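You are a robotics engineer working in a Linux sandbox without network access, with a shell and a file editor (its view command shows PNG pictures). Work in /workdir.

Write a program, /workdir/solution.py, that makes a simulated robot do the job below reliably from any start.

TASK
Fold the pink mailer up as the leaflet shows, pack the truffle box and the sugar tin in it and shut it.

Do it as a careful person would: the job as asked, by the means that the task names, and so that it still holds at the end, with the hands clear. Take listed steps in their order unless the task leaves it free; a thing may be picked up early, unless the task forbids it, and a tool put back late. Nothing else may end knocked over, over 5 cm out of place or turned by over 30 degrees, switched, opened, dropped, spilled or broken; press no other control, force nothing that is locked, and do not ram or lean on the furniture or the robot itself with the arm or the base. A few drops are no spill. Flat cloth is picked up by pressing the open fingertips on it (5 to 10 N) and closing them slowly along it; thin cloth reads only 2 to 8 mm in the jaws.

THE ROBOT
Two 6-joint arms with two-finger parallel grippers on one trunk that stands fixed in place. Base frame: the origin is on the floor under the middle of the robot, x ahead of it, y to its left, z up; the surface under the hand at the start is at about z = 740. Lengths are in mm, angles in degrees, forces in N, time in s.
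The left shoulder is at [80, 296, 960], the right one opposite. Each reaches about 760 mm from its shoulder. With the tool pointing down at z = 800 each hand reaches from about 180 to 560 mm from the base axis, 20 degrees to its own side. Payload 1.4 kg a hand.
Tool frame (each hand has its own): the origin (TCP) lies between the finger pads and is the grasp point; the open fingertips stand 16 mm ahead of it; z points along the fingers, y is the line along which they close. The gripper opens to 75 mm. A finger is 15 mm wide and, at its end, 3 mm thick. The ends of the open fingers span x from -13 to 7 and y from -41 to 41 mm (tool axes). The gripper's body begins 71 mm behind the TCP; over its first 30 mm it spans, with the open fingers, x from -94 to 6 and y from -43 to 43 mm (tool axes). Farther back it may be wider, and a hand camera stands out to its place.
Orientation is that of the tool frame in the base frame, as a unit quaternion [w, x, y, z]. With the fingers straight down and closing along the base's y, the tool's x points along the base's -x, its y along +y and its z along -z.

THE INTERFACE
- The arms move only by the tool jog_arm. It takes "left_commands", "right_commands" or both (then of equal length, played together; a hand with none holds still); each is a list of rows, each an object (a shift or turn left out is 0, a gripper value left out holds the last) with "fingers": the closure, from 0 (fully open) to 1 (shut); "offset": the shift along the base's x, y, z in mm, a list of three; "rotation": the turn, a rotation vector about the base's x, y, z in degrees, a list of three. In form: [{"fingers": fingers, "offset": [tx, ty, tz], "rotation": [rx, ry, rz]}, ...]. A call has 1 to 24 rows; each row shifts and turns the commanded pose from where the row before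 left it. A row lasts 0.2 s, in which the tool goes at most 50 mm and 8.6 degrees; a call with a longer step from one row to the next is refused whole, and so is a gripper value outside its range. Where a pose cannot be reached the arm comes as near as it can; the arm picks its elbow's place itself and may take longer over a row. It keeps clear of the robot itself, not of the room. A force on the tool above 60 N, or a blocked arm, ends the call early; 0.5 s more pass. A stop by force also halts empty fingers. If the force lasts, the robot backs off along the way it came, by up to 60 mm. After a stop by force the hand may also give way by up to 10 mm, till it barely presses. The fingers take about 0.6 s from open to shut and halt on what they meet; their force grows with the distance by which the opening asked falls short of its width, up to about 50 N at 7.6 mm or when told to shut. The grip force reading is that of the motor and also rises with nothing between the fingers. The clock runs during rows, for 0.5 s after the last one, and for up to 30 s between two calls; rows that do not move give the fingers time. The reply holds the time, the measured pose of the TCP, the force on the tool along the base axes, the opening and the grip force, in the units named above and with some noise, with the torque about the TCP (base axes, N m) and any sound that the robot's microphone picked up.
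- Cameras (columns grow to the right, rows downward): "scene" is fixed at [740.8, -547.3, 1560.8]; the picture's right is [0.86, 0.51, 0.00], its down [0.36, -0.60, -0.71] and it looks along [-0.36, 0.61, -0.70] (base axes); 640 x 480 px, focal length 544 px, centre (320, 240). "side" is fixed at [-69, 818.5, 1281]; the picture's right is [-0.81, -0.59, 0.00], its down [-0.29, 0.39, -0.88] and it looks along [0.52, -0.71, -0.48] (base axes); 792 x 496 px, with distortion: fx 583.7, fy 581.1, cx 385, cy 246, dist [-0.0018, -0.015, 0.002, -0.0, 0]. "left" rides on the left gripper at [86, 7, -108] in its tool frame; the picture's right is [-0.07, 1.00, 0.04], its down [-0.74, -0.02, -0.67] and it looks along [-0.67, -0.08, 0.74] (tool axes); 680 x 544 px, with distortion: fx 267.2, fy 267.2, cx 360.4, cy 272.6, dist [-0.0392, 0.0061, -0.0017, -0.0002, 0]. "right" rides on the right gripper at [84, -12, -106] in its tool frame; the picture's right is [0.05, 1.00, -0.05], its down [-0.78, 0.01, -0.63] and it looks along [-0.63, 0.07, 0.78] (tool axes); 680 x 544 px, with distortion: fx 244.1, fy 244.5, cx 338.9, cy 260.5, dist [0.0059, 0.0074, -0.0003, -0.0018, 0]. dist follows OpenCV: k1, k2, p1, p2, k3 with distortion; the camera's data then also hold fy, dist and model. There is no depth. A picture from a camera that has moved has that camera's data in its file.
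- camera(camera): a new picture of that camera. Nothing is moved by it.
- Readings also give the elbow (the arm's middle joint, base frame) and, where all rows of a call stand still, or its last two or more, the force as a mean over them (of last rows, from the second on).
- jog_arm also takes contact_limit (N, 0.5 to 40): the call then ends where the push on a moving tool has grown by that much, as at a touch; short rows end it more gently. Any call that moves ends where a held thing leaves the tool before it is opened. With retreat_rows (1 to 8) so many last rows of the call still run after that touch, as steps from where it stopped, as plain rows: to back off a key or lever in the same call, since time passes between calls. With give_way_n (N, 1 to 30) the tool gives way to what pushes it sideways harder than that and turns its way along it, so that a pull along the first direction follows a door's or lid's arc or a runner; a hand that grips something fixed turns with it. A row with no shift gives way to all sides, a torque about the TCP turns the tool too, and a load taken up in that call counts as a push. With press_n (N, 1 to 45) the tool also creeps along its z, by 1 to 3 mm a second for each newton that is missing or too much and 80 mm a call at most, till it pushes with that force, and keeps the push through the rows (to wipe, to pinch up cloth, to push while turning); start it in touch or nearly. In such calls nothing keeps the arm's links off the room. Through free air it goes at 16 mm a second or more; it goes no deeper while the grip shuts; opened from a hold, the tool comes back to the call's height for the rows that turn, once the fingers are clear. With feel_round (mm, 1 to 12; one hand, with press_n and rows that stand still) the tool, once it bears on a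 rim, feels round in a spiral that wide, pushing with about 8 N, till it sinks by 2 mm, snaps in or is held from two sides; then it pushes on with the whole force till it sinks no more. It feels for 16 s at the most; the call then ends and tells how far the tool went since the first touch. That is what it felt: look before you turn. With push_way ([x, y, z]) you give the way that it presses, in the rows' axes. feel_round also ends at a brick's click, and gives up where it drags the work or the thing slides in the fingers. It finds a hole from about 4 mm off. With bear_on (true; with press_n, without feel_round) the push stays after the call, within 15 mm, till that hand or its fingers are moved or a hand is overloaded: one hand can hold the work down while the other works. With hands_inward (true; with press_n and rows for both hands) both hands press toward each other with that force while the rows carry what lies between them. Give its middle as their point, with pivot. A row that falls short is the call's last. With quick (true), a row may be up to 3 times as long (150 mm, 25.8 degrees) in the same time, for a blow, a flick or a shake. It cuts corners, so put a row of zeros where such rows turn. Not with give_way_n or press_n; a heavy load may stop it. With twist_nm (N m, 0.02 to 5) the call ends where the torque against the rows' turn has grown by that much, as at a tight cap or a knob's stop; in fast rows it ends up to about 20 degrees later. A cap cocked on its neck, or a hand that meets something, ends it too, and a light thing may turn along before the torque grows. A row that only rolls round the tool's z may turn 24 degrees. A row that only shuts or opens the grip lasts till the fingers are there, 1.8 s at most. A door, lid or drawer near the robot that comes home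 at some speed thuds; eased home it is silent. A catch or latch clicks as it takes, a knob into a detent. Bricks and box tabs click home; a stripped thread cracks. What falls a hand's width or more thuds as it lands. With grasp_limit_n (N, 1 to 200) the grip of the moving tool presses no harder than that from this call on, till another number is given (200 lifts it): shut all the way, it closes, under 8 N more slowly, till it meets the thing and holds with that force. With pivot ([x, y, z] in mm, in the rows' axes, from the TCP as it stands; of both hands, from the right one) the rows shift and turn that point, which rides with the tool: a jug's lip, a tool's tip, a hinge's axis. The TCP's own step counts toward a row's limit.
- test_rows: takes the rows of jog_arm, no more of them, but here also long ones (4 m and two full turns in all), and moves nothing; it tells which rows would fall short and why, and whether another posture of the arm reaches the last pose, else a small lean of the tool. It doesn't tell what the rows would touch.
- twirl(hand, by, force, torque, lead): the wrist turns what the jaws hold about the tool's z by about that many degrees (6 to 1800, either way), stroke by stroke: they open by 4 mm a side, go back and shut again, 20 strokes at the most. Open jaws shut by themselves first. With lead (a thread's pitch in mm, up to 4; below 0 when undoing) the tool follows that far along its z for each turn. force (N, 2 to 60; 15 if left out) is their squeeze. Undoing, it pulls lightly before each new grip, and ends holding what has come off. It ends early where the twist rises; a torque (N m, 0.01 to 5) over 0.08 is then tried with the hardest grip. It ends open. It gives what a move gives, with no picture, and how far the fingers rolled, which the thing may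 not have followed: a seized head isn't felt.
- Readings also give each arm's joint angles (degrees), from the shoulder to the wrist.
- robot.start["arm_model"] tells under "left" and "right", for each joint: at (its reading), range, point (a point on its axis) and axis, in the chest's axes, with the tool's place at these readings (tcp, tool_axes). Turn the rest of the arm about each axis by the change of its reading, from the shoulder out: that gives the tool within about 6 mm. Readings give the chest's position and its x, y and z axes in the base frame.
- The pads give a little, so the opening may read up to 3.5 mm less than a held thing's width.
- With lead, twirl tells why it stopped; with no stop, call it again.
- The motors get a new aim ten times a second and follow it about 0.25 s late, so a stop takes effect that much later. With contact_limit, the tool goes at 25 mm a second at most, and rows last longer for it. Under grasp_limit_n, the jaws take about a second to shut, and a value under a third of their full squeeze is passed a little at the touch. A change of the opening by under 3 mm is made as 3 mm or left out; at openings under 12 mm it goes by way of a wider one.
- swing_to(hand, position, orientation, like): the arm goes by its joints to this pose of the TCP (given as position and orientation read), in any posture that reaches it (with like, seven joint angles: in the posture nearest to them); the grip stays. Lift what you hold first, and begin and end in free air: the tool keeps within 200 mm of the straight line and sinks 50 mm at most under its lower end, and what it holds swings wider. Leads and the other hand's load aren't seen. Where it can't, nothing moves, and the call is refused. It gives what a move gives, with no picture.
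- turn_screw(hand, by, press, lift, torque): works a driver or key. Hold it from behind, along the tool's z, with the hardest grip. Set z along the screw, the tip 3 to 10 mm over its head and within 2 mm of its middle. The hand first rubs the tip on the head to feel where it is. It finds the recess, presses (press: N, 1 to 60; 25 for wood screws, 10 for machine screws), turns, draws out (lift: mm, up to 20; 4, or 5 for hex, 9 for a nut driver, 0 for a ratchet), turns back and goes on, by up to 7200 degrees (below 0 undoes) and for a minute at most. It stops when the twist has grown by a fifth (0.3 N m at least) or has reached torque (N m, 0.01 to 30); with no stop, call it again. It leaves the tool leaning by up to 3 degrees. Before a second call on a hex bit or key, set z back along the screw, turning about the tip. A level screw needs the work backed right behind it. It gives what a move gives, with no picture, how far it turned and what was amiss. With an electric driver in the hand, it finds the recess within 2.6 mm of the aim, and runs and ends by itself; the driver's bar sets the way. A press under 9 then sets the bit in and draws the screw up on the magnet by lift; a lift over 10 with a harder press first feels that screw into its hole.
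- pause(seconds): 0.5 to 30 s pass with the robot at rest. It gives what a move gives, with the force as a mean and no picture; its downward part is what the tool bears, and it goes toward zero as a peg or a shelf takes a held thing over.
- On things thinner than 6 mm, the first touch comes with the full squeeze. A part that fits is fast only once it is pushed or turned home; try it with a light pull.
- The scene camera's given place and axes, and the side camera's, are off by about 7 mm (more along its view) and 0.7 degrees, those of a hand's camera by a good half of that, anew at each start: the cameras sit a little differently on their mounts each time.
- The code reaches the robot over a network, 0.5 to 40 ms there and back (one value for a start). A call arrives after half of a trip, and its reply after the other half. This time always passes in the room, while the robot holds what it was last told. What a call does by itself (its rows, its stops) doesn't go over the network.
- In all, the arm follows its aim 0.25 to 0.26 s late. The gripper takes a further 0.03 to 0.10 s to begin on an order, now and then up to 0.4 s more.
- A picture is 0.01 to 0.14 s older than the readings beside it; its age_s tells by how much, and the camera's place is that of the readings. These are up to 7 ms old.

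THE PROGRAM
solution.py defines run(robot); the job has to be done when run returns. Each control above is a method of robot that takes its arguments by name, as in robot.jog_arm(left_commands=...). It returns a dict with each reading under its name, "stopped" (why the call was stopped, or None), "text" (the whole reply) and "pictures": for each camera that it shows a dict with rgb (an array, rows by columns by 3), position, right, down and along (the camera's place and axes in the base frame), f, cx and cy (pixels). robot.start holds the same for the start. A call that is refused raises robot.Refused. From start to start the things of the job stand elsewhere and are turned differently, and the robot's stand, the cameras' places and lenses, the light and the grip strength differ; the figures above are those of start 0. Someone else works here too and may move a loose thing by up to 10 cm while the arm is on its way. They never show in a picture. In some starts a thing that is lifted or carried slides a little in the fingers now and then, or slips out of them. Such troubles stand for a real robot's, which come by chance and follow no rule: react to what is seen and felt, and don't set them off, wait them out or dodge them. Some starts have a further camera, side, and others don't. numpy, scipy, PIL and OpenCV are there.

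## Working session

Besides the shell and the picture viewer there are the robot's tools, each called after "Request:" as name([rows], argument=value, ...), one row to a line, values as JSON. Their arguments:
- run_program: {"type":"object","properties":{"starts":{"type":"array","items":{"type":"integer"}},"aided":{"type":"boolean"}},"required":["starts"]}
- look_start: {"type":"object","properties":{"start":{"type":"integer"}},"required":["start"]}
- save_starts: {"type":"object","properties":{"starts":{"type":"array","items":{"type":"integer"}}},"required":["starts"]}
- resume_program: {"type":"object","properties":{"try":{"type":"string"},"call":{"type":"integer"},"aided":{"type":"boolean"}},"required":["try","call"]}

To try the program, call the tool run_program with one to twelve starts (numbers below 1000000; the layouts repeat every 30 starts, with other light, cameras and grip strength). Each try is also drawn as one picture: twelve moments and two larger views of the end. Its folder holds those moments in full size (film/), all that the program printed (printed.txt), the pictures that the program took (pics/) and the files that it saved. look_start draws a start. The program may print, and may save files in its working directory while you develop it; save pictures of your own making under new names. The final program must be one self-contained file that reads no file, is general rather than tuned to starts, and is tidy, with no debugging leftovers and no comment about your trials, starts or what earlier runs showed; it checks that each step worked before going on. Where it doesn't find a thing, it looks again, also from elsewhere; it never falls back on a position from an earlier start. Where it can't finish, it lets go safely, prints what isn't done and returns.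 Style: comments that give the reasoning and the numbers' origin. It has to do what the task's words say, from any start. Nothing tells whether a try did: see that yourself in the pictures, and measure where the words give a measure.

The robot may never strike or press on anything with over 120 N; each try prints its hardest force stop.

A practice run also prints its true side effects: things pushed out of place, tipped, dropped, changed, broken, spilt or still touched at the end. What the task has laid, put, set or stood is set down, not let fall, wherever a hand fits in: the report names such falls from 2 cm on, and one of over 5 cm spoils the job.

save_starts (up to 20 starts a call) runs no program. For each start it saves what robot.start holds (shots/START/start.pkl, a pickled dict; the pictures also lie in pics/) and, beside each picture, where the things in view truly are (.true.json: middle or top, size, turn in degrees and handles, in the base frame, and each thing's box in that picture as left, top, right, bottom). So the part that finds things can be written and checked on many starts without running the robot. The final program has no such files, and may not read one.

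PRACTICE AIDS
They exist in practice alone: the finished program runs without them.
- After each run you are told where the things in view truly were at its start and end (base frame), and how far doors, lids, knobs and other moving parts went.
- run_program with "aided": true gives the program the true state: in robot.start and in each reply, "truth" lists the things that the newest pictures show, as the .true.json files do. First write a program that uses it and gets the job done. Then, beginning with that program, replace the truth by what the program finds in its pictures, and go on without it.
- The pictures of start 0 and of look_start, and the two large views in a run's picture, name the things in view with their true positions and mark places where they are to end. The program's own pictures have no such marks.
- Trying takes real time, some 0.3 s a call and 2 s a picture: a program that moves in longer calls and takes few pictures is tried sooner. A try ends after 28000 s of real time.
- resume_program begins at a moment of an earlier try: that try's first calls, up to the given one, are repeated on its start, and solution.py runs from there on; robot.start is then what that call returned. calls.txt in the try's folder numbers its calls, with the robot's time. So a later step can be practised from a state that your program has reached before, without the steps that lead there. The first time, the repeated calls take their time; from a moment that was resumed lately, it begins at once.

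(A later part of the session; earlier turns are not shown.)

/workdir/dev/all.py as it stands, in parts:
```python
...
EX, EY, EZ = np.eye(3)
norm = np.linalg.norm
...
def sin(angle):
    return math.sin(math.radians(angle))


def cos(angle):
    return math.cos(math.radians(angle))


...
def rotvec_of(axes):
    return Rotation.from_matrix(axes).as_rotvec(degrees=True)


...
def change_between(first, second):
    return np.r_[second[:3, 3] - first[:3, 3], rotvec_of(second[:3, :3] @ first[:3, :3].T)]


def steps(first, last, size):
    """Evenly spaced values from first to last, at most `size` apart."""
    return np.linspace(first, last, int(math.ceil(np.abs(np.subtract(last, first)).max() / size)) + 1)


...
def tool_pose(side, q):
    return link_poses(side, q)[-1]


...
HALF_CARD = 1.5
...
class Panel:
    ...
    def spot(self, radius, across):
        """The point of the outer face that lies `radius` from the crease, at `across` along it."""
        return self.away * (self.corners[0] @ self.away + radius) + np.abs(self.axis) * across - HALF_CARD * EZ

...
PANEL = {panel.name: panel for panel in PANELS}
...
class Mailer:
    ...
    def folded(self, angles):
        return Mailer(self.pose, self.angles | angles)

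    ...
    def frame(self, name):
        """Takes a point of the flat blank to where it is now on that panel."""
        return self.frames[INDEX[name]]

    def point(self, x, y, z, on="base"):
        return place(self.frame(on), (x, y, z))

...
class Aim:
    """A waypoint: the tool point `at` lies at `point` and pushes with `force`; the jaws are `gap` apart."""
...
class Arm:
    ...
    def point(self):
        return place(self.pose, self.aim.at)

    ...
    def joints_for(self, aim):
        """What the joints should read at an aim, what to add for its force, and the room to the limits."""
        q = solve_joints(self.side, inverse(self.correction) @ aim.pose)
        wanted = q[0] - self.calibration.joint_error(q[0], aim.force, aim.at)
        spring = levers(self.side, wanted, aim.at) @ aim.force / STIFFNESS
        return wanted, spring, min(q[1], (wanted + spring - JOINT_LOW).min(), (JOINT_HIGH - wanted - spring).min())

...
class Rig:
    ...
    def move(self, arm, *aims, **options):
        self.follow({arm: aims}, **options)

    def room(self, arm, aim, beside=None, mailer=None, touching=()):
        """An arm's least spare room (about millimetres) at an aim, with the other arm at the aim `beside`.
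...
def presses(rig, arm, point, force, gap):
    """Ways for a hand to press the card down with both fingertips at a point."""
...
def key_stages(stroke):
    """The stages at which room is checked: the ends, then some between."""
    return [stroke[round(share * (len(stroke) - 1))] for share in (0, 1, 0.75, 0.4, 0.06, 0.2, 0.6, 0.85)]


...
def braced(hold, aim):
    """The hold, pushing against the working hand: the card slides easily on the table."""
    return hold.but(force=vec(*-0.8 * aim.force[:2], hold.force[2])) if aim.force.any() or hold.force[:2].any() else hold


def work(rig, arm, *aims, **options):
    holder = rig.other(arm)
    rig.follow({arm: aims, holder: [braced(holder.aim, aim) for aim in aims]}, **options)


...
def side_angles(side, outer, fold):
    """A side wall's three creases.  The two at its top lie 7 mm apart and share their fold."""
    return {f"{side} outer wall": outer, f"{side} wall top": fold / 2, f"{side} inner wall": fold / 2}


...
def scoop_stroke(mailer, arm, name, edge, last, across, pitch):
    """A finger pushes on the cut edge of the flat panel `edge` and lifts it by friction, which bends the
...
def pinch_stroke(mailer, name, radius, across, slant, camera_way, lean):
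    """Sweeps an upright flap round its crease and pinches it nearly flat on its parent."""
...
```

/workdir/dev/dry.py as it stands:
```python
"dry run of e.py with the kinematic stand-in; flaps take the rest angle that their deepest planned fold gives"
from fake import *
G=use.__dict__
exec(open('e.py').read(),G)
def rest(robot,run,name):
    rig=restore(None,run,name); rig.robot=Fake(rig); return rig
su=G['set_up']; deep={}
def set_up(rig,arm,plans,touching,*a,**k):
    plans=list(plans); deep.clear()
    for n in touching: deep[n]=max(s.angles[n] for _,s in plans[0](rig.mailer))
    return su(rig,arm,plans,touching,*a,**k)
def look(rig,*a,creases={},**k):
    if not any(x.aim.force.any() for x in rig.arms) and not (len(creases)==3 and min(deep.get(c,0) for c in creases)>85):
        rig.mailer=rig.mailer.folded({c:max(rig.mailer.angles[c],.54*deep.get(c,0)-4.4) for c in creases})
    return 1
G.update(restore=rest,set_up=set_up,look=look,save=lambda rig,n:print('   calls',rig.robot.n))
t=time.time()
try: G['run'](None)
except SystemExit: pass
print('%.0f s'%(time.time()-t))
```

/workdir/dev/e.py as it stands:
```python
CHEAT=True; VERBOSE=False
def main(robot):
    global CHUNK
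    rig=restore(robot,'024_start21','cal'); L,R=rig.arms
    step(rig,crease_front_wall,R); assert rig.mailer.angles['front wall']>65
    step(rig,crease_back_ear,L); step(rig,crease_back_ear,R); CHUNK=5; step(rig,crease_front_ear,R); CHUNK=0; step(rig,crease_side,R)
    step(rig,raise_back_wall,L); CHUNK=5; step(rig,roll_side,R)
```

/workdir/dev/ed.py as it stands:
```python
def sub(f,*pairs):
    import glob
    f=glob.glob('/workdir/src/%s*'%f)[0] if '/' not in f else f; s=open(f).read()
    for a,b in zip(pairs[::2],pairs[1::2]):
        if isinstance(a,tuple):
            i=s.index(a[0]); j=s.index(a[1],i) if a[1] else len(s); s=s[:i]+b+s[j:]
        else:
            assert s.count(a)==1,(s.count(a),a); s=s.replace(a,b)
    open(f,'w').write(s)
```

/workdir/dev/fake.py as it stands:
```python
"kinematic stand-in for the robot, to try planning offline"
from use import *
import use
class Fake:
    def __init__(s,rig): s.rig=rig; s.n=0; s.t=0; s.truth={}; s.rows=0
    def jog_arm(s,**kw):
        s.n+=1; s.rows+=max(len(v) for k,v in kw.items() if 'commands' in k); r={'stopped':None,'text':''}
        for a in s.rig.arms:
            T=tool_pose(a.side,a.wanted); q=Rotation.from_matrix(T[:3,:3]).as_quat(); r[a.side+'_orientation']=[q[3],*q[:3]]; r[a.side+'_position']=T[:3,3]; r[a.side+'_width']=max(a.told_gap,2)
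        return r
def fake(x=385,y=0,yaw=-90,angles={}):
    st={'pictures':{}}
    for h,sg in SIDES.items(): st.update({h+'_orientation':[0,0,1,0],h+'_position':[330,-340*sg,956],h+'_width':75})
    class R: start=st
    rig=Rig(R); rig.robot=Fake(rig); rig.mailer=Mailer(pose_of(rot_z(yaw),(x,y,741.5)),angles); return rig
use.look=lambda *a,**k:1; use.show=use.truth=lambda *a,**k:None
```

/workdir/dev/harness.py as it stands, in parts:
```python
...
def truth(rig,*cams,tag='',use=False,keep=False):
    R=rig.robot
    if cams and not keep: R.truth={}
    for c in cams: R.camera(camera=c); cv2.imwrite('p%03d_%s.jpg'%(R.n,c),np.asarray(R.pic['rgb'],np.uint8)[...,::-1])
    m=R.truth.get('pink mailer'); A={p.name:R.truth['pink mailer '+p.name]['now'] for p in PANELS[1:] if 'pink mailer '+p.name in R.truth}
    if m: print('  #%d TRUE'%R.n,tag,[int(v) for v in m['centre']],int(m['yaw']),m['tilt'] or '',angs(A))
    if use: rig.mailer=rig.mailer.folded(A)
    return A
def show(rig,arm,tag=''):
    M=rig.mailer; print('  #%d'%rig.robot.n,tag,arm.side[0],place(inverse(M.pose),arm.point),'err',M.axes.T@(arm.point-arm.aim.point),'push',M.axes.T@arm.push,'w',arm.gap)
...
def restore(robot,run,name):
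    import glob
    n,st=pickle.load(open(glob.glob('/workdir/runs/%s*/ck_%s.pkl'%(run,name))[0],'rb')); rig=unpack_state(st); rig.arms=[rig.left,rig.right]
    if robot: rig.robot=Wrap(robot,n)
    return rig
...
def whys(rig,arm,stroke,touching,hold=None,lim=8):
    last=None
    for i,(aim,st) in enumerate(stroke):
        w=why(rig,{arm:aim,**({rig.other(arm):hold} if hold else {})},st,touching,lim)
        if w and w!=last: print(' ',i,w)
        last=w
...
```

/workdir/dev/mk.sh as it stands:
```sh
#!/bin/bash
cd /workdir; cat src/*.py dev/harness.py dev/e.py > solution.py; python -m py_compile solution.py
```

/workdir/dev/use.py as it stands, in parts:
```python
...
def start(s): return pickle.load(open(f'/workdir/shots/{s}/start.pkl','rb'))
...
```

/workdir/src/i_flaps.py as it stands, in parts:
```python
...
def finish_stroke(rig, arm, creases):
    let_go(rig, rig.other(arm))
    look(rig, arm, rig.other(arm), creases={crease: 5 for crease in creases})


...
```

```bash
cd /workdir; cat src/c_vision.py src/d_calibration.py src/g_survey.py; cat dev/use.py dev/mont.py
```

```text
# ------------------------------------------------------------------------------------------------
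# Seeing the mailer.
# ------------------------------------------------------------------------------------------------


def disc(radius):
    return cv2.getStructuringElement(cv2.MORPH_ELLIPSE, (2 * radius + 1,) * 2)


def sample(image, pixels, outside=np.nan):
    return map_coordinates(image, [pixels[..., 1], pixels[..., 0]], np.float32, order=1, cval=outside)


class View:
    """A picture with its camera.  `pose` may be off by about `doubt`, turning about `anchor`."""

    def __init__(self, picture):
        axes = rot(rotvec_of(np.c_[picture["right"], picture["down"], picture["along"]]))
        self.pose = pose_of(axes, picture["position"])
        self.anchor, self.doubt = self.pose[:3, 3], vec(7, 7, 7, 0.7, 0.7, 0.7)
        self.focal = vec(picture["f"], picture.get("fy") or picture["f"])
        self.centre = vec(picture["cx"], picture["cy"])
        self.distortion = np.zeros(5) if picture.get("dist") is None else vec(*picture["dist"])

        # Every camera has its own colour cast.  Table, walls and floor are grey, and the least red of
        # what is bright, so they give the white balance.
        rgb = cv2.GaussianBlur(np.asarray(picture["rgb"], np.float32), (0, 0), 0.6) + 1
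        bright = rgb[rgb[..., 1] > 0.6 * np.percentile(rgb[..., 1], 90)]
        ratio = bright[:, 0] / bright[:, 1]
        self.rgb = rgb / np.median(bright[ratio < np.percentile(ratio, 10) * 1.08], 0)
        red, green, blue = np.moveaxis(self.rgb, -1, 0)
        self.redness = red - green
        self.pink = np.clip(self.redness / (red + 0.2) * 10 - 0.4, 0, 1) * (blue > 0.88 * green)
        dark = ((red < 0.55) & (self.pink < 0.5)).astype(np.uint8)
        self.hidden = cv2.dilate(cv2.morphologyEx(dark, cv2.MORPH_OPEN, disc(5)), disc(3))

    @property
    def eye(self):
        return self.pose[:3, 3]

    def pixels(self, points):
        local = (points - self.eye) @ self.pose[:3, :3]
        depth = np.maximum(local[..., 2], 0.45 * norm(local, axis=-1))
        x, y = local[..., 0] / depth, local[..., 1] / depth
        k1, k2, p1, p2, k3 = self.distortion
        r2 = x * x + y * y
        gain = 1 + r2 * (k1 + r2 * (k2 + r2 * k3))
        flat = np.stack([x * gain + 2 * p1 * x * y + p2 * (r2 + 2 * x * x),
                         y * gain + 2 * p2 * x * y + p1 * (r2 + 2 * y * y)], -1)
        return np.where((depth == local[..., 2])[..., None], self.centre + self.focal * flat, -1000)

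    def rays(self, pixels):
        lens = vec([self.focal[0], 0, self.centre[0]], [0, self.focal[1], self.centre[1]], EZ)
        flat = cv2.undistortPoints(np.asarray(pixels, float).reshape(-1, 1, 2), lens, self.distortion)[:, 0]
        return np.c_[flat, np.ones(len(flat))] @ self.pose[:3, :3].T

    def on_level(self, pixels, height):
        rays = self.rays(pixels)
        return self.eye + rays * ((height - self.eye[2]) / np.minimum(rays[:, 2:], -1e-3))

    def shows(self, points):
        return sample(self.hidden, self.pixels(points), 1) < 0.5


MAP_CELL = 4.0
MAP_CORNER = vec(0, -700)
MAP_SHAPE = (250, 350)


def map_points(height):
    """The cells of a map of the table, as points at this height."""
    cells = np.moveaxis(np.indices(MAP_SHAPE), 0, -1) * MAP_CELL + MAP_CORNER
    return np.dstack([cells, np.full(MAP_SHAPE, height)])


def search_blank(views, height, yaws=range(-180, 180, 3)):
    """Matches the flat blank's shape against the pink on the table.  Gives its pose and a score up to 1."""
    points = map_points(height)
    votes = sum(np.nan_to_num(2 * sample(v.pink, v.pixels(points)) - 1) * v.shows(points) for v in views)
    radius = int(330 / MAP_CELL)
    votes = np.pad(np.clip(votes, -1, 1).astype(np.float32), radius)
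    cells = (np.indices((2 * radius + 1,) * 2) - radius) * MAP_CELL
    flat = np.dstack([*cells, 0 * cells[0]])
    inside = (np.min([panel.beyond(flat) for panel in PANELS], 0) < 1).astype(np.float32)
    shape = 2 * inside - cv2.dilate(inside, disc(7))
    best = (-1, None)
    for yaw in yaws:
        turned = cv2.warpAffine(shape, cv2.getRotationMatrix2D((radius, radius), float(yaw), 1), shape.shape)
        _, score, _, (column, row) = cv2.minMaxLoc(cv2.matchTemplate(votes, turned, cv2.TM_CCORR))
        if score > best[0]:
            best = score, pose_of(rot_z(yaw), [*(MAP_CORNER + vec(row, column) * MAP_CELL), height])
    return best[1], best[0] / np.abs(shape).sum()


def outline_samples():
    """Points every 4 mm along the panels' sides: panel number, place, outward normal, is it a cut."""
    rows = []
    for i, panel in enumerate(PANELS):
        for kind, start, end, outward in zip(panel.sides, panel.corners, np.roll(panel.corners, -1, 0), panel.outward):
            for point in steps(start, end, 4)[1:-1] if kind != "-" else ():
                in_notch = point[1] < -120 and abs(point[0]) < 14
                at_tab = abs(point[0]) == INNER_END and 15 < abs(point[1]) < 46
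                if not in_notch and not at_tab:
                    rows.append((i, point, outward, kind == "c"))
    return [np.array(column) for column in zip(*rows)]


OUTLINE = outline_samples()


def expected_edges(view, mailer, only=None):
    """Where pink should end in this view: against the room, or at a cut face, which is not pink.
    Gives panel numbers, points, pixels and the outward normals in the picture."""
    number, flat, outward, is_cut = (column if only is None else column[only] for column in OUTLINE)
    frames = np.array(mailer.frames)[number]
    points = np.einsum("nij,nj->ni", frames[:, :3, :3], flat) + frames[:, :3, 3]
    outward = np.einsum("nij,nj->ni", frames[:, :3, :3], outward)
    distance = norm(view.eye - points, axis=1)
    to_eye = (view.eye - points) / distance[:, None]
    facing = (frames[:, :3, 2] * to_eye).sum(1)
    points = points + frames[:, :3, 2] * (HALF_CARD * np.sign(facing))[:, None]
    sideways = np.cross(np.cross(frames[:, :3, 2], outward), to_eye)
    sideways *= (np.sign((sideways * outward).sum(1)) / (norm(sideways, axis=1) + 1e-9))[:, None]
    probes = np.r_[points - 2 * outward, points + 4 * sideways]
    within, behind = np.split(mailer.first_hit(view.eye, probes - view.eye)[0], 2)
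    cut_pixels = 2 * HALF_CARD * (outward * to_eye).sum(1) * view.focal[0] / distance
    keep = (within == number) & (np.abs(facing) > 0.1) & view.shows(points)
    keep &= (behind < 0) | is_cut & (cut_pixels > 1.2) & (mailer.distance(points + 4 * outward) > 1)
    points, pixels = points[keep], view.pixels(points[keep])
    along = view.pixels(points + np.cross(frames[:, :3, 2], outward)[keep]) - pixels
    normals = along[:, ::-1] * vec(1, -1) / (norm(along, axis=1)[:, None] + 1e-9)
    normals *= np.sign(((view.pixels(points + sideways[keep]) - pixels) * normals).sum(1))[:, None]
    return number[keep], points, pixels, normals


def edge_offsets(view, pixels, normals, reach):
    """How many pixels along each normal the pink really ends; nan where it does not within reach."""
    offsets = np.arange(-reach.max(initial=0) - 2, reach.max(initial=0) + 2.01, 0.25)
    line = pixels[:, None] + normals[:, None] * offsets[:, None]
    redness, offsets = sample(view.redness, line), offsets[5:-5]
    drop = np.nan_to_num(redness[:, :-10] - redness[:, 10:]) * (sample(view.hidden, line[:, 5:-5], 1) < 0.5)
    drop *= (np.abs(offsets) <= reach[:, None] + 0.5) & (drop > 0.3 * np.nan_to_num(redness[:, :-10]))
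    best = (drop * (1 - 0.3 * (offsets / np.maximum(reach[:, None], 8)) ** 2)).argmax(1)
    found = (drop[np.arange(len(best)), best] > 0.04) & (np.abs(offsets[best]) <= reach)
    return np.where(found, offsets[best], np.nan)


def fit_mailer(views, guess, shift, creases=None):
    """Refines the mailer's place on the table (off by about `shift`), the creases named with their
    uncertainties, and the views' poses, until the model's edges lie on those in the pictures.
    Gives the mailer and the share of its expected edges that were found."""
    creases = creases or {}
    first_view = 3 + len(creases)
    prior = np.r_[shift, shift, shift / 2.5, list(creases.values()), np.concatenate([v.doubt for v in views])]
    carried = np.array([[hangs_on(panel.name, name) for panel in PANELS] for name in creases])
    given = [view.pose for view in views]
    change, mailer = np.zeros(len(prior)), guess
    for trust in (2.5, 1.5, 0.9, 0.5, 0.25, 0.1, 0, 0):
        slopes, misses, reaches = [], [], []
        for k, view in enumerate(views):
            number, points, pixels, normals = expected_edges(view, mailer)
            pull = np.stack([((view.pixels(points + e) - pixels) * normals).sum(1) for e in (EX, EY, EZ)], 1)
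            slope = np.zeros((len(points), len(prior)))
            slope[:, :2], slope[:, 2] = pull[:, :2], np.radians(np.cross(points - mailer.middle, pull)[:, 2])
            for j, name in enumerate(creases):
                panel = PANEL[name]
                turning = np.cross(points - mailer.point(*panel.corners[0], on=name), pull)
                slope[:, 3 + j] = np.radians(turning @ mailer.way(*panel.axis, on=name)) * carried[j][number]
            slope[:, first_view + 6 * k:][:, :6] = -np.c_[pull, np.radians(np.cross(points - view.anchor, pull))]
            reaches.append(np.clip(trust * norm(slope * prior, axis=1), 2.5, 40))
            misses.append(edge_offsets(view, pixels, normals, reaches[-1]))
            slopes.append(slope)
        found = np.isfinite(np.concatenate(misses))
        slope, miss, reach = (np.concatenate(parts)[found] for parts in (slopes, misses, reaches))
        step = np.zeros(len(prior))
        for _ in range(5):
            weight = 0.3 / (1 + ((miss - slope @ step) / (0.3 * reach)) ** 2) / (reach / 2.5)
            step = np.linalg.solve(slope.T * weight @ slope + np.diag(prior ** -2.0),
                                   slope.T @ (weight * miss) - change / prior ** 2)
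        change += step
        mailer = Mailer(motion(vec(*change[:2], 0, 0, 0, change[2]), guess.middle) @ guess.pose,
                        guess.angles | {name: guess.angles[name] + change[3 + j] for j, name in enumerate(creases)})
        for k, view in enumerate(views):
            view.pose = motion(change[first_view + 6 * k:][:6], view.anchor) @ given[k]
    return mailer, (np.abs(miss) < 1.5).sum() / (len(found) + 5)


# ------------------------------------------------------------------------------------------------
# Calibration.  The joints read some degrees off and the cameras sit some millimetres off, anew at
# each start.  The flat blank is a known pattern, so pictures of it from several postures give both.
# ------------------------------------------------------------------------------------------------

HAND_WEIGHT, HAND_CENTRE = 10.0, vec(-35, 0, -110)
TIP_CORNER = vec(6.5, 1.7, 15.7)  # The fingertip's corner that the camera sees; y from the finger's inner face.


class Calibration:
    """Joint offsets, the links' give (degrees per N m) and the mounting errors of camera and arm."""

    USUAL = np.r_[np.zeros(6), 0.05, 0.05, 0.1, 0.8, 0.8, 0.8, np.zeros(12)]
    SPREAD = np.r_[[2.5] * 6, 0.02, 0.04, 0.04, 0.2, 0.2, 0.2, 3, 3, 3, 0.4, 0.4, 0.4, 5, 4, 3, 0.6, 0.6, 0.1]

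    def __init__(self, side, values=USUAL):
        self.side, self.values = side, values
        self.offsets, self.give = values[:6], values[6:12]
        self.root = motion(values[18:], arm_root(side))

    def joint_error(self, q, force=(0, 0, 0), at=(0, 0, 0)):
        """True less read joint angles, while the tool point `at` pushes with this force."""
        torque = levers(self.side, q, HAND_CENTRE) @ (HAND_WEIGHT * EZ) + levers(self.side, q, at) @ force
        return self.offsets - self.give * torque

    def mount(self, nominal):
        return motion(self.values[12:18], nominal[:3, 3]) @ nominal


def tip_corners(gap):
    return vec(TIP_CORNER + gap / 2 * EY, (TIP_CORNER + gap / 2 * EY) * vec(1, -1, 1))


def fingertip_directions(views):
    """Where the two fingertips are seen, in camera axes.  They are what stays dark in all of a hand's pictures."""
    view, zoom, half = views[0], 4, 32
    brightness = np.percentile([v.rgb[..., 0] for v in views], 75, axis=0).astype(np.float32)
    tool = view.pose @ inverse(view.mount)
    found = []
    for corner in tip_corners(view.gap):
        tip, shaft = view.pixels(place(tool, [corner, corner + vec(-5, 2 * np.sign(corner[1]), -15)]))
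        patch = cv2.resize(cv2.getRectSubPix(brightness, (2 * half + 1,) * 2, tuple(tip)), None, fx=zoom, fy=zoom)
        labels = cv2.connectedComponents((patch < np.percentile(patch, [2, 70]).mean()).astype(np.uint8))[1]
        finger = np.argwhere(labels == np.bincount(labels[labels > 0]).argmax())[:, ::-1]
        reach = finger @ unit(tip - shaft)
        found.append(tip + (finger[reach > reach.max() - 2].mean(0) + 0.5) / zoom - 0.5 - half)
    return (view.rays(found) @ view.pose[:3, :3])[:, :2]


def calibrate(views, touches, blank):
    """From hand views fitted to the blank at the pose `blank`: both arms' calibrations, the blank's true
    pose and the median miss at the tool."""
    by_side = {side: [view for view in views if view.side == side] for side in SIDES}
    tips = {side: fingertip_directions(own) for side, own in by_side.items() if len(own) > 3}

    def unpack(x):
        arms = {side: Calibration(side, values) for side, values in zip(SIDES, np.split(x[4:], 2))}
        return arms, motion(vec(*x[:3], 0, 0, x[3]), blank[:3, 3]) @ blank

    def misses(arms, true_blank):
        return np.array([change_between(
            arms[v.side].root @ tool_pose(v.side, v.joints + arms[v.side].joint_error(v.joints)),
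            true_blank @ inverse(blank) @ v.pose @ inverse(arms[v.side].mount(v.mount))) for v in views])

    def residuals(x):
        arms, true_blank = unpack(x)
        # What no model explains is the joints' play: about 1 mm and 0.3 degrees at the tool.
        parts = [(misses(arms, true_blank) / vec(1, 1, 1, 0.3, 0.3, 0.3)).ravel()]
        for side, arm in arms.items():
            parts.append((arm.values - arm.USUAL) / arm.SPREAD)
            if side in tips:
                view = by_side[side][0]
                seen = place(inverse(arm.mount(view.mount)), tip_corners(view.gap))
                parts.append((seen[:, :2] / seen[:, 2:] - tips[side]).ravel() * view.focal[0])
        for view in touches:
            tool = inverse(blank) @ view.pose @ inverse(arms[view.side].mount(view.mount))
            parts.append((place(tool, TIP_CORNER * vec(1, 0, 1))[2:] - HALF_CARD) / 0.25)
        return np.concatenate(parts)

    arms, true_blank = unpack(least_squares(residuals, np.r_[np.zeros(4), Calibration.USUAL, Calibration.USUAL],
                                            loss="soft_l1", f_scale=2, max_nfev=12).x)
    return arms, true_blank, np.median(norm(misses(arms, true_blank)[:, :3], axis=1))


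# ------------------------------------------------------------------------------------------------
# Looking round.
# ------------------------------------------------------------------------------------------------

CAMERA_PLACE = vec(86, 0, -108)
CLEAR_SIGHT = unit((-0.45, 0, 0.89))  # the middle of what the hand does not hide from its camera


def sighting(target, axes, distance, gap=OPEN):
    """The aim from which the hand's camera sees a point from this far."""
    return Aim(target - distance * axes @ CLEAR_SIGHT + axes @ (TIP - CAMERA_PLACE), axes, gap)


def calibration_aims(rig, arm, count=9):
    """Postures that show the blank and differ as much as they can, in a short round."""
    target = rig.mailer.point(0, 50, 0)
    homeward = heading(arm_root(arm.side) - target)
    choices = [sighting(target, tool_axes(homeward + turn, lean), distance) for turn in range(-100, 101, 25)
               for lean in itertools.product((-35, -15, 5, 25), (-35, -12, 12, 35)) for distance in (290, 370)]
    choices = [aim for aim in choices if aim.point[2] > rig.table + 120 and 260 < aim.point[0] < 540
               and rig.room(arm, aim, rig.other(arm).aim) > 20]
    joints = vec(arm.joints, *(arm.joints_for(aim)[0] for aim in choices))
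    apart, picked = cdist(*[joints * vec(3, 2, 1.5, 1, 1.2, 0.6)] * 2), [0]
    for _ in range(min(count, len(choices))):
        picked.append(int(apart[picked].min(0).argmax()))
    tour = [picked.pop(0)]
    while picked:
        tour.append(picked.pop(int(np.abs(joints[picked] - joints[tour[-1]]).max(1).argmin())))
    return [choices[i - 1] for i in tour[1:]]


def adopt_calibration(rig, views, touches=()):
    calibrations, blank, miss = calibrate(views, touches, rig.mailer.pose)
    for view in (*views, *touches):
        view.pose = blank @ inverse(rig.mailer.pose) @ view.pose
    rig.mailer = Mailer(blank)
    for arm in rig.arms:
        arm.calibration = calibrations[arm.side]
        arm.correction = arm.calibration.root
        arm.aim_here()
    return miss


def touch_blank(rig, arm):
    """A view with the fingertips resting on the blank, which tells how far they are from the camera."""
    points = sorted((rig.mailer.point(x, y, HALF_CARD) for x in (-50, 0, 50) for y in (-30, 30)),
                    key=lambda point: norm(point - arm_root(arm.side)))
    hold = choose((aim for point in points for aim in presses(rig, arm, point, 3, 0)), lambda aim: [rig.room(arm, aim)])
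    rig.travel(arm, hold.slack(40 * EZ))
    rig.move(arm, hold.slack(), hold.but(force=-3 * EZ), speed=10)
    view = rig.view(arm)
    view.doubt = view.doubt * 2
    share = fit_mailer([view], rig.mailer, 0.01)[1]
    rig.move(arm, hold.slack(), hold.slack(60 * EZ))
    rig.park(arm)
    return [view] if share > 0.65 else []


def survey(rig):
    """Finds the blank and calibrates both arms on it.  Gives the hands' views."""
    views = [View(picture) for picture in rig.robot.start["pictures"].values()]
    rig.mailer = Mailer(search_blank(views, 741.5)[0])
    views = []
    rig.park(*rig.arms)
    for arm in rig.arms:
        for aim in calibration_aims(rig, arm):
            rig.travel(arm, aim)
            view = rig.view(arm)
            yaw = round(heading(rig.mailer.axes[:, 0]))
            seen = search_blank([view], rig.mailer.middle[2], range(yaw - 9, yaw + 10, 3))[0]
            view.pose, view.doubt = rig.mailer.pose @ inverse(seen) @ view.pose, vec(8, 8, 8, 2, 2, 2)
            if [fit_mailer([view], rig.mailer, 0.01) for _ in range(2)][-1][1] > 0.65:
                views.append(view)
        rig.park(arm)
    adopt_calibration(rig, views)
    print([a.calibration.values[12:15] for a in rig.arms])
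    miss = adopt_calibration(rig, views, [view for arm in rig.arms for view in touch_blank(rig, arm)])
    print([a.calibration.values[12:15] for a in rig.arms])
    print(f"Calibrated on {len(views)} pictures to {miss:.1f} mm.")
    return views


def look(rig, *arms, shift=4, creases=None):
    """Measures the mailer anew from where these hands are, and corrects their own places by the same fit."""
    views = [rig.view(arm) for arm in arms]
    given = [view.pose for view in views]
    mailer, share = fit_mailer(views, rig.mailer, shift, creases)
    rig.mailer = mailer
    for arm, view, pose in zip(arms, views, given):
        arm.correction = view.pose @ inverse(pose) @ arm.calibration.root
    return share


import glob,pickle,json,sys,time
exec(compile(''.join(open(f).read() for f in sorted(glob.glob('/workdir/src/*.py'))),'/workdir/dev/all.py','exec'))
open('/workdir/dev/all.py','w').write(''.join(open(f).read() for f in sorted(glob.glob('/workdir/src/*.py'))))
np.set_printoptions(precision=1,suppress=True,linewidth=200)
def things(s):
    T={}
    for f in sorted(glob.glob(f'/workdir/shots/{s}/pics/*.true.json')):
        for t in json.load(open(f))['things']: T[t['name']]=t
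    return T
def start(s): return pickle.load(open(f'/workdir/shots/{s}/start.pkl','rb'))
def load(f):
    p=json.load(open(f.replace('.png','.json'))); p['rgb']=cv2.imread(f)[...,::-1].copy(); return p
def sheet(ims,cols,out='/workdir/dev/m.png'):
    h=max(i.shape[0] for i in ims); w=max(i.shape[1] for i in ims); S=np.zeros((h*-(-len(ims)//cols),w*cols,3),np.uint8)
    for k,i in enumerate(ims): S[k//cols*h:,k%cols*w:][:i.shape[0],:i.shape[1]]=i if i.ndim==3 else i[...,None]
    cv2.imwrite(out,S[...,::-1])
exec(open('/workdir/dev/harness.py').read())
import sys
from PIL import Image, ImageDraw
def mont(fs,out='dev/m.png',cols=3,w=660):
    ims=[Image.open(f).convert('RGB') for f in fs]
    ims=[i.resize((w,int(i.height*w/i.width)),Image.LANCZOS) for i in ims]
    h=max(i.height for i in ims); cols=min(cols,len(ims)); rows=-(-len(ims)//cols)
    W=Image.new('RGB',(w*cols,h*rows))
    for k,i in enumerate(ims):
        ImageDraw.Draw(i).text((4,4),fs[k].split('/')[-1],fill=(255,0,0))
        W.paste(i,((k%cols)*w,(k//cols)*h))
    W.save(out)
if __name__=='__main__':
    mont(sys.argv[3:],cols=int(sys.argv[1]),w=int(sys.argv[2]))
```

```bash
cd /workdir/dev; sed -i 's/^    def jog_arm(s,\*\*kw):/    def pause(s,**k): s.n+=1\n    def jog_arm(s,**kw):/' fake.py; python dry.py
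```

```text
== crease_front_wall_r
   {'name': 'front wall', 'edge': 'front wall', 'last': 38, 'across': 26, 'pitch': 8} [-45.  12.] [ 6.4  0.7 -7.7]
   {'name': 'front wall', 'last': 142, 'across': 50, 'pitch': 20} [-45.  33.] [ 6.  -2.4 -7.7]
   calls 16
== crease_back_ear_l
   {'name': 'left back ear', 'edge': 'left back ear', 'last': 45, 'across': 85, 'pitch': 0} [70. 85.] [-1.3  2.3 -9.7]
   {'name': 'left back ear', 'last': 160, 'across': 85, 'pitch': 20} [70. 85.] [-2.3  4.1 -8.8]
   calls 32
== crease_back_ear_r
   {'name': 'right back ear', 'edge': 'right back ear', 'last': 45, 'across': 85, 'pitch': 0} [20. 85.] [ 4.1  5.  -7.7]
   {'name': 'right back ear', 'last': 160, 'across': 85, 'pitch': 20} [-70.  40.] [ 4.5 -1.5 -8.8]
   calls 47
== crease_front_ear_r
   room -inf
FAIL Trouble('the hands find no room') [('step', 68), ('crease_front_ear', 1181), ('set_up', 11), ('set_up', 998), ('choose', 948)]
3 s
```

```bash
cd /workdir/dev; sed -i 's/.54\*deep.get(c,0)-4.4/.57*deep.get(c,0)-2/' dry.py; python dry.py | tail -22; cat > t.py <<'E'
from fake import *
rig=restore(None,'034_start21','fw'); L,R=rig.arms
rig.mailer=rig.mailer.folded({'left back ear':88,'right back ear':88,'right front ear':-3,'left front ear':-3})
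for sl in (-40,-48,-56):
    print(sl); whys(rig,R,pinch_stroke(rig.mailer,'right front ear',46,-77,sl,EY,20),('right front ear','front wall'),lim=3)
E
python t.py
```

```text
== crease_front_wall_r
   {'name': 'front wall', 'edge': 'front wall', 'last': 38, 'across': 26, 'pitch': 8} [-45.  12.] [ 6.4  0.7 -7.7]
   {'name': 'front wall', 'last': 142, 'across': 50, 'pitch': 20} [-45.  24.] [ 5.9 -2.4 -7.7]
   calls 16
== crease_back_ear_l
   {'name': 'left back ear', 'edge': 'left back ear', 'last': 45, 'across': 85, 'pitch': 0} [70. 85.] [-1.3  2.3 -9.7]
   {'name': 'left back ear', 'last': 160, 'across': 85, 'pitch': 20} [70. 85.] [-2.3  4.1 -8.8]
   calls 32
== crease_back_ear_r
   {'name': 'right back ear', 'edge': 'right back ear', 'last': 45, 'across': 85, 'pitch': 0} [20. 85.] [ 4.1  5.  -7.7]
   {'name': 'right back ear', 'last': 160, 'across': 85, 'pitch': 20} [-20.  40.] [ 5.8  2.8 -7.7]
   calls 47
== crease_front_ear_r
   room -inf
FAIL Trouble('the hands find no room') [('step', 68), ('crease_front_ear', 1181), ('set_up', 11), ('set_up', 998), ('choose', 948)]
3 s
-40
  0 -17 r own [ 15  22 171 -52  47 -76]
  1 -13 r table h(90,-116); -11 r own [ 22  34 167 -66  42 -68]
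  2 -14 r table h(90,-116); -2 r own [ 21  34 165 -63  42 -69]
  3 -13 r table h(90,-116)
  4 -11 r table h(90,-116)
  5 -10 r table h(90,-116)
  6 -9 r table h(90,-116)
  7 -7 r table h(90,-116)
  8 -6 r table h(90,-116)
  9 -3 r table h(90,-116)
  10 -1 r table h(90,-116)
  11 0 r table h(90,-116)
  12 2 r table h(90,-116)
  18 3 r fw h(-6,-68); 3 r rfe h(-6,-68)
  19 -3 r fw h(-6,-68); -3 r rfe h(-6,-68)
  24 2 r table h(90,-116)
-48
  0 -28 r own [ 24  15 172 -49  33 -69]
  1 -17 r own [ 30  28 167 -60  29 -64]
  2 -9 r own [ 28  29 166 -58  30 -65]
  3 2 r own [ 27  28 163 -58  30 -66]
  19 2 r fw h(-6,-68)
-56
  0 -33 r own [ 34   9 170 -41  19 -62]
  1 -19 r own [ 37  23 166 -51  17 -60]
  2 -12 r own [ 35  24 164 -50  18 -61]
  3 -2 r own [ 34  23 162 -51  18 -62]
```

```bash
cd /workdir/dev; cat > t.py <<'E'
from fake import *
def turn_stroke(mailer,name,last,radius,across,down,slant,cam=1):
    p=PANEL[name]
    z=down*cos(slant)-p.away*sin(slant); x=cam*(-p.away*cos(slant)-down*sin(slant))
    out=[]
    for a in steps(mailer.angles[name],last,10):
        st=mailer.folded({name:a})
        out.append((Aim(st.point(*p.spot(radius,across)+HALF_CARD*EZ,on=name),st.frame(name)[:3,:3]@np.c_[x,np.cross(z,x),z],3),st))
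    return out
for x,y,yaw in((385,0,-90),(420,0,-90),(385,0,-80),(385,-40,-90)):
  rig=fake(x,y,yaw,angles={'front wall':79}); L,R=rig.arms; print(x,y,yaw)
  for sl in(-30,-15,0,15,30):
    print(sl,[int(rig.room(R,a,None,s,['right front ear'])) for a,s in turn_stroke(rig.mailer,'right front ear',150,38,-95,EY,sl)])
rig=fake(angles={'front wall':90,'back wall':90,**{n:90 for n in PANEL if 'ear' in n},**side_angles('left',90,180),**side_angles('right',90,180)}); L,R=rig.arms
for lid in(0,-20):
 rig.mailer=rig.mailer.folded({'lid':lid})
 for cam in(1,-1):
  for sl in(0,20,40,60,80,100):
    print(lid,cam,sl,[int(rig.room(R,a,None,s,['right lid wing'])) for a,s in turn_stroke(rig.mailer,'right lid wing',160,42,200,-EY,sl,cam)])
E
python t.py
```

```text
385 0 -90
-30 [-73, -63, -52, 15, 15, 16, 18, 18, 20, 22, 18, 14, 10, 4, -1, -8]
-15 [-61, -50, 20, 36, 35, 35, 35, 36, 38, 37, 38, 35, 28, 20, 11, 2]
0 [-50, 20, 37, 37, 37, 38, 40, 40, 40, 40, 40, 40, 40, 35, 23, 11]
15 [17, 39, 45, 45, 45, 45, 45, 45, 45, 45, 45, 45, 45, 40, 34, 19]
30 [33, 45, 45, 45, 45, 45, 45, 45, 44, 33, 23, 15, 9, 6, 6, 9]
420 0 -90
-30 [-69, -58, 5, 15, 15, 16, 18, 18, 20, 22, 18, 14, 10, 4, -1, -8]
-15 [-57, 7, 28, 36, 35, 35, 35, 36, 38, 38, 38, 35, 28, 20, 11, 2]
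0 [4, 26, 37, 37, 37, 38, 40, 40, 40, 40, 40, 40, 40, 35, 23, 11]
15 [21, 44, 45, 45, 45, 45, 45, 45, 45, 45, 45, 45, 45, 40, 34, 19]
30 [36, 45, 45, 45, 45, 45, 45, 43, 29, 15, 2, -54, -60, -65, -60, -55]
385 0 -80
-30 [-57, 6, 17, 15, 15, 16, 18, 18, 20, 22, 18, 14, 10, 4, -1, -8]
-15 [8, 30, 35, 36, 35, 35, 35, 36, 38, 38, 38, 35, 28, 20, 11, 2]
0 [29, 36, 37, 37, 37, 38, 40, 40, 40, 40, 40, 40, 40, 35, 23, 11]
15 [45, 45, 45, 45, 45, 45, 45, 45, 45, 45, 45, 45, 45, 40, 34, 19]
30 [40, 45, 45, 45, 45, 45, 45, 40, 29, 20, 13, 8, 6, 8, 13, 20]
385 -40 -90
-30 [-67, -56, 9, 15, 15, 16, 18, 18, 20, 22, 18, 14, 10, 4, -1, -8]
-15 [-54, 13, 35, 36, 35, 35, 35, 36, 38, 37, 38, 35, 28, 20, 11, 2]
0 [14, 36, 37, 37, 37, 38, 40, 40, 40, 40, 40, 40, 40, 35, 23, 11]
15 [35, 45, 45, 45, 45, 45, 45, 45, 45, 45, 45, 45, 45, 40, 34, 19]
30 [40, 45, 45, 45, 45, 45, 45, 45, 45, 38, 31, 26, 22, 22, 23, 20]
0 1 0 [2, -51, -62, -74, -86, -99, -111, -100, -87, -75, -63, -52, 10, 1, -8, -16, -16]
0 1 20 [31, 10, -57, -69, -83, -97, -111, -98, -84, -71, -58, 8, 29, 23, 9, -4, -52]
0 1 40 [37, 19, -54, -69, -83, -97, -111, -98, -84, -70, -56, 16, 37, 37, 25, -52, -73]
0 1 60 [42, 18, -60, -76, -90, -101, -111, -102, -91, -77, -61, 14, 26, 26, 4, -80, -85]
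0 1 80 [15, -63, -87, -97, -103, -108, -111, -108, -104, -98, -88, -66, -23, -50, -83, -101, -105]
0 1 100 [-129, -105, -97, -98, -104, -108, -111, -108, -104, -99, -97, -104, -127, -148, -145, -152, -155]
0 -1 0 [-17, -20, -29, -24, -22, -18, -19, -15, -17, -17, -17, -14, -16, -16, -16, -14, -23]
0 -1 20 [-5, -10, -15, -21, -27, -32, -26, -28, -26, -21, -22, -25, -21, -18, -21, -18, -16]
0 -1 40 [29, 29, 29, 28, 27, 26, 25, 24, 22, 18, 13, 8, 2, -4, -10, -21, -66]
0 -1 60 [34, 34, 34, 34, 34, 34, 34, 30, 28, 32, 34, 34, 32, 21, 2, -73, -91]
0 -1 80 [15, 25, 41, 41, 31, 16, 0, -9, -11, -8, 0, 17, 15, -61, -87, -109, -113]
0 -1 100 [-135, -105, -91, -90, -92, -96, -98, -96, -93, -90, -91, -103, -133, -151, -143, -144, -146]
-20 1 0 [-75, -65, -61, -69, -80, -92, -104, -107, -95, -84, -72, -64, -71, -75, -74, -73, -73]
-20 1 20 [-51, 14, -54, -67, -80, -93, -106, -103, -90, -78, -65, -54, 8, -56, -72, -73, -79]
-20 1 40 [20, 20, -54, -68, -82, -96, -110, -100, -87, -74, -61, 1, 25, 11, -66, -76, -83]
-20 1 60 [38, 17, -60, -77, -91, -103, -109, -98, -86, -74, -61, 5, 33, 26, -61, -81, -87]
-20 1 80 [16, -62, -87, -99, -107, -110, -104, -98, -91, -82, -69, -52, 29, 29, -67, -91, -99]
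-20 1 100 [-116, -87, -87, -95, -99, -101, -102, -102, -101, -100, -96, -86, -54, -55, -107, -116, -163]
-20 -1 0 [-73, -73, -73, -73, -73, -73, -73, -73, -73, -73, -73, -73, -73, -73, -73, -73, -73]
-20 -1 20 [-69, -58, -15, -21, -27, -32, -26, -28, -26, -21, -22, -51, -62, -69, -71, -74, -76]
-20 -1 40 [2, 29, 29, 28, 27, 26, 25, 24, 22, 18, 13, 8, 2, -52, -71, -76, -82]
-20 -1 60 [25, 34, 34, 34, 34, 34, 34, 34, 34, 34, 34, 34, 32, 14, -74, -83, -90]
-20 -1 80 [14, 24, 41, 41, 41, 41, 41, 41, 41, 41, 41, 41, 41, 21, -83, -96, -105]
-20 -1 100 [-114, -76, -58, -52, 1, 6, 14, 14, 10, 13, 15, 8, -2, -64, -116, -125, -154]
```

```bash
cd /workdir/dev; cp ../src/i_flaps.py i_flaps_old.py; cat > t.py <<'E'
from ed import sub
sub('i_',('def pinch_stroke','def ear_stroke'),'''def turn_stroke(mailer, name, last, radius, across, slant, camera_side):
    """Takes an upright flap by its faces from above and turns it round its crease.  A pure twist does not
    tip the panel that the flap hangs on.  The wrist slants away from the crease."""
    panel = PANEL[name]
    down = EY * -np.sign(across)
    z, x = down * cos(slant) - panel.away * sin(slant), camera_side * (panel.away * cos(slant) + down * sin(slant))

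    def stage(angle, gap, off=0):
        state = mailer.folded({name: angle})
        point = state.point(*panel.spot(radius, across) + HALF_CARD * EZ - off * z, on=name)
        return Aim(point, state.frame(name)[:3, :3] @ np.c_[x, np.cross(z, x), z], gap), state

    first, rest = mailer.angles[name], 0.6 * last
    return [stage(first, 34, 50), stage(first, 34), *(stage(angle, 0) for angle in steps(first, last, 7.5)),
            *(stage(angle, 0) for angle in steps(last, rest, 7.5)), stage(rest, 24), stage(rest, 24), stage(rest, 24, 50)]


def turn_flap(rig, arm, name, plans, seconds):
    start, astride, *aims = set_up(rig, arm, plans, [name])
    deepest = int(np.argmax([norm(rotvec_of(aim.axes @ start.axes.T)) for aim in aims]))
    rig.move(arm, start, astride, speed=15)
    rig.move(arm, aims[0], rest=3)
    show(rig, arm)
    work(rig, arm, *aims[:deepest + 1])
    rig.robot.pause(seconds=seconds)
    show(rig, arm); truth(rig, arm.side)
    work(rig, arm, *aims[deepest + 1:])
    finish_stroke(rig, arm, [name])


def crease_front_ear(rig, arm):
    name = f"{arm.side} front ear"
    turn_flap(rig, arm, name, (partial(turn_stroke, name=name, last=150, radius=40, across=-100, slant=slant, camera_side=-1)
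                               for slant in (15, 22, 8, 0, 30)), 6)


''')
E
python t.py; python dry.py | tail -12
```

```text
   {'name': 'right outer wall', 'edge': 'right inner wall', 'last': 50, 'across': 0, 'pitch': 0} [20.  0.] [ 1.9  1.8 -9.7]
   calls 72
== raise_back_wall_l
   room 0
   {'side': 'left', 'tilt': 46} [ 70. -20.] [-0.9  4.6 -8.8]
   calls 81
== roll_side_r
   room 5
   {'side': 'right', 'across': -10, 'slant': 32} [-90.  21.] [-0.   7.2 -6.9]
   travel -8
   calls 93
10 s
```

```bash
cd /workdir/dev; ./mk.sh
```

```text
(no output)
```

Request:
resume_program(try="024_start21", call=53, aided=true)

```text
start 21: the program crashed; ended at 125 s after 9 calls; force stops 0; side effects: gift is still touched; picture: runs/037_start21/film.png
truly, at the start (base frame, mm): pink mailer middle [382.0, 38.0, 747.0], turned -86.0 degrees; truffle box middle [544.0, 301.0, 755.0], turned 23.0 degrees; pink mailer inside top [386.0, 38.0, 748.0], turned -86.0 degrees; sugar tin middle [346.0, -356.0, 754.0], turned 160.0 degrees; pink mailer right front ear middle [300.0, -85.0, 747.0], turned to -0.0 degrees (shut 90.0, open 0.0); pink mailer right wall top middle [394.0, -126.0, 746.0], turned to 0.0 degrees (shut 90.0, open 0.0); pink mailer right outer wall middle [392.0, -89.0, 747.0], turned to -0.0 degrees (shut 90.0, open 0.0); pink mailer right inner wall middle [397.0, -162.0, 746.0], turned to 0.0 degrees (shut 90.0, open 0.0); copper post middle [259.0, 445.0, 776.0], turned 49.0 degrees; copper post middle [250.0, 502.0, 776.0], turned -23.0 degrees; copper post middle [292.0, 380.0, 776.0], turned -50.0 degrees; pink mailer front wall middle [290.0, 30.0, 747.0], turned to 0.0 degrees (shut 90.0, open 0.0); copper post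 middle [254.0, 605.0, 776.0], turned -49.0 degrees; pink mailer right back ear middle [482.0, -71.0, 747.0], turned to -0.0 degrees (shut 90.0, open 0.0); pink mailer back wall middle [474.0, 45.0, 747.0], turned to 0.0 degrees (shut 90.0, open 0.0); napkin holder middle [477.0, 493.0, 760.0], turned -79.0 degrees
truly, at the end (base frame, mm): pink mailer middle [381.0, 37.0, 746.0], turned -86.0 degrees; truffle box middle [544.0, 301.0, 755.0], turned 23.0 degrees; pink mailer inside top [385.0, 38.0, 748.0], turned -86.0 degrees; sugar tin middle [346.0, -356.0, 754.0], turned 160.0 degrees; pink mailer front wall middle [289.0, 30.0, 746.0], turned to -0.0 degrees (shut 90.0, open 0.0); pink mailer back wall middle [473.0, 45.0, 747.0], turned to 0.0 degrees (shut 90.0, open 0.0); pink mailer left outer wall middle [371.0, 164.0, 747.0], turned to 0.0 degrees (shut 90.0, open 0.0); pink mailer right front ear middle [299.0, -86.0, 747.0], turned to 0.1 degrees (shut 90.0, open 0.0); pink mailer left back ear middle [463.0, 160.0, 747.0], turned to 0.0 degrees (shut 90.0, open 0.0); pink mailer left wall top middle [368.0, 201.0, 747.0], turned to -0.0 degrees (shut 90.0, open 0.0); pink mailer left front ear middle [281.0, 146.0, 747.0], turned to 0.0 degrees (shut 90.0, open 0.0); pink mailer right outer wall middle [391.0, -89.0, 747.0], turned to 0.0 degrees (shut 90.0, open 0.0); pink mailer left inner wall middle [365.0, 237.0, 747.0], turned to -0.0 degrees (shut 90.0, open 0.0); pink mailer lid middle [564.0, 52.0, 747.0], turned to -0.0 degrees (shut 90.0, open 0.0); pink mailer right back ear middle [481.0, -72.0, 747.0], turned to 0.0 degrees (shut 90.0, open 0.0); pink mailer left lid wing middle [556.0, 158.0, 747.0], turned to 0.0 degrees (shut 90.0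, open 0.0)
truly, parts that move: pink mailer right front ear turns from 90 (shut) to 0 (open) degrees: -0 at the start, -0 to 0.1 on the way, 0.1 at the end; pink mailer right wall top turns from 90 (shut) to 0 (open) degrees: 0 at the start, 0 to 0 on the way, 0 at the end; pink mailer right outer wall turns from 90 (shut) to 0 (open) degrees: -0 at the start, -0 to -0 on the way, 0 at the end; pink mailer right inner wall turns from 90 (shut) to 0 (open) degrees: 0 at the start, 0 to 0 on the way, 0 at the end; pink mailer front wall turns from 90 (shut) to 0 (open) degrees: 0 at the start, 0 to 0 on the way, -0 at the end; pink mailer right back ear turns from 90 (shut) to 0 (open) degrees: -0 at the start, -0 to -0 on the way, 0 at the end; pink mailer back wall turns from 90 (shut) to 0 (open) degrees: 0 at the start, 0 to 0 on the way, 0 at the end; pink mailer left inner wall turns from 90 (shut) to 0 (open) degrees: -0 at the start, -0 to -0 on the way, -0 at the end
== crease_front_wall_r
   {'name': 'front wall', 'edge': 'front wall', 'last': 38, 'across': 26, 'pitch': 8} [-45.  12.] [ 6.4  0.7 -7.7]
  #62 TRUE  [381, 37, 746] -86  
FAIL Trouble('a move ended early: stopped in row 8 (left hand): the arm was blocked (hand on something outside); the commanded pose is now the measured one') [('step', 1324), ('crease_front_wall', 1140), ('scoop', 1118), ('work', 1359), ('work', 1019), ('follow', 736)]
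```

```bash
cd /workdir/dev; tail -5 ../runs/037_start21/calls.txt | cut -c1-300; grep -l "blocked" ../runs/*/printed.txt; cat > t.py <<'E'
from fake import *
rig=restore(None,'024_start21','cal'); L,R=rig.arms
st=key_stages(scoop_stroke(rig.mailer,R,'front wall','front wall',38,26,8))
for pt in((-45,12),(-45,0),(-20,12),(0,24)):
  for h in list(presses(rig,L,rig.mailer.point(*pt,1.5),31,70))[::3]:
    b=braced(h,st[4][0]); w,s,_=L.joints_for(b); c=change_between(tool_pose('left',w),tool_pose('left',w+s))
    print(pt,rig.mailer.axes.T@h.axes[:,2]*10,s,c[:3],'%.0f %.0f'%(norm(c[:3]),norm(c[3:])))
E
python t.py; grep -v TRUE ../runs/034_start21/printed.txt | head -8
```

```text
58 117.7 s camera
59 120.9 s jog_arm
60 122.5 s jog_arm
61 125.1 s jog_arm
62 125.2 s camera
../runs/037_start21/printed.txt
(-45, 12) [ 1.6  2.  -9.7] [-1.8  9.3  7.  14.6 -4.7 -1.3] [-137.4   64.   -47.1] 159 31
(-45, 12) [-0.3  2.6 -9.7] [-1.8  9.3  6.9 13.8 -4.5  0.6] [-133.5   62.7  -47. ] 155 30
(-45, 12) [ 2.4 -1.  -9.7] [-1.8  9.3  6.8 12.6 -4.9 -2.5] [-130.    58.9  -46.2] 150 30
(-45, 12) [ 4.7  0.5 -8.8] [-1.8  9.2  7.4 20.2  0.5 -2.5] [-160.2   80.8  -44.7] 185 38
(-45, 12) [ 5.8  2.9 -7.7] [-1.8  9.1  7.8 29.2  0.6 -2.2] [-199.2   97.8  -51.6] 228 47
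(-45, 12) [ 5.9 -2.6 -7.7] [-1.8  9.2  6.9 13.7 10.4 -2.6] [-129.1   74.2  -54.8] 159 33
(-45, 0) [ 1.6  2.  -9.7] [-1.8  9.   6.9 14.5 -4.8 -1.4] [-134.6   65.4  -44.5] 156 31
(-45, 0) [-0.2  2.6 -9.7] [-1.8  9.   6.8 13.6 -4.7  0.6] [-130.7   64.1  -44.4] 152 30
(-45, 0) [ 2.4 -1.1 -9.7] [-1.8  9.   6.7 12.4 -5.  -2.5] [-127.3   60.2  -43.6] 147 29
(-45, 0) [ 4.7  0.4 -8.8] [-1.8  9.   7.3 20.   0.4 -2.5] [-157.    82.5  -42.3] 182 37
(-45, 0) [ 5.8  2.8 -7.7] [-1.8  8.9  7.7 29.   0.5 -2.2] [-195.5  100.   -49.2] 225 46
(-45, 0) [ 5.8 -2.7 -7.7] [-1.8  9.   6.8 13.5 10.3 -2.6] [-125.9   75.2  -52.1] 156 33
(-20, 12) [ 1.7  1.9 -9.7] [-2.   9.6  7.  14.2 -5.1 -1.4] [-135.    68.4  -52.7] 160 31
(-20, 12) [-0.2  2.6 -9.7] [-2.   9.6  6.9 13.4 -4.9  0.5] [-131.1   66.8  -52.7] 156 30
(-20, 12) [ 2.3 -1.1 -9.7] [-2.   9.6  6.8 12.2 -5.3 -2.4] [-127.9   62.8  -51.9] 152 30
(-20, 12) [ 4.7  0.3 -8.8] [-2.   9.5  7.5 19.8  0.1 -2.5] [-156.8   87.   -50.1] 186 38
(-20, 12) [ 5.9  2.6 -7.7] [-2.   9.4  7.9 28.8  0.1 -2.2] [-195.1  106.8  -56.5] 230 47
(-20, 12) [ 5.8 -2.8 -7.7] [-2.   9.6  6.9 13.5  9.9 -2.6] [-126.4   79.4  -60.2] 161 33
(0, 24) [ 1.7  1.9 -9.7] [-2.1 10.   7.1 14.  -5.2 -1.4] [-136.2   70.2  -60.3] 165 32
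(0, 24) [-0.1  2.6 -9.7] [-2.1 10.   7.  13.2 -5.   0.4] [-132.3   68.5  -60.3] 161 31
(0, 24) [ 2.3 -1.2 -9.7] [-2.2 10.1  6.9 12.  -5.4 -2.4] [-129.    64.4  -59.6] 156 30
(0, 24) [ 4.3  1.8 -8.8] [-2.1 10.   7.7 22.1 -2.4 -2.2] [-168.8   96.2  -57.5] 203 40
(0, 24) [-2.5  3.9 -8.8] [ -2.2   9.9   6.8  12.3 -12.4   1.6] [-137.5   62.2  -62.3] 163 32
(0, 24) [ 6.4  0.3 -7.7] [-2.1  9.9  7.8 24.1  4.5 -2.5] [-175.    99.4  -62.6] 211 43
   room -1
   {'name': 'front wall', 'push': np.float64(14.0), 'across': 26, 'pitch': 0} [-45.   30.    1.5] [ 6.  -2.4 -7.7]
  #60  r [  28.5 -128.3   -1.1] err [ 2.5 -2.8  0.9] push [-0.  14.1 -2.2] w 37.3
  #61  r [  28.3 -127.9    2.3] err [ 2.3 -1.6 -2.6] push [-0.1 14.2  1.8] w 37.1
  #63  r [  28.5 -127.7    5.9] err [ 2.5 -2.3 -6. ] push [-0.2 14.1  2.4] w 37.2
  #65  r [  28.  -125.2   16.3] err [  2.   -5.3 -11.4] push [ 0.3 12.3  2.4] w 37.0
  #67  r [  27.2 -120.    26.5] err [  1.2 -10.4 -10.9] push [0.4 9.  1.7] w 36.7
  #69  r [ 25.1 -91.5  40.7] err [-0.9  4.5 -3.5] push [0.3 4.2 0.7] w 35.5
```

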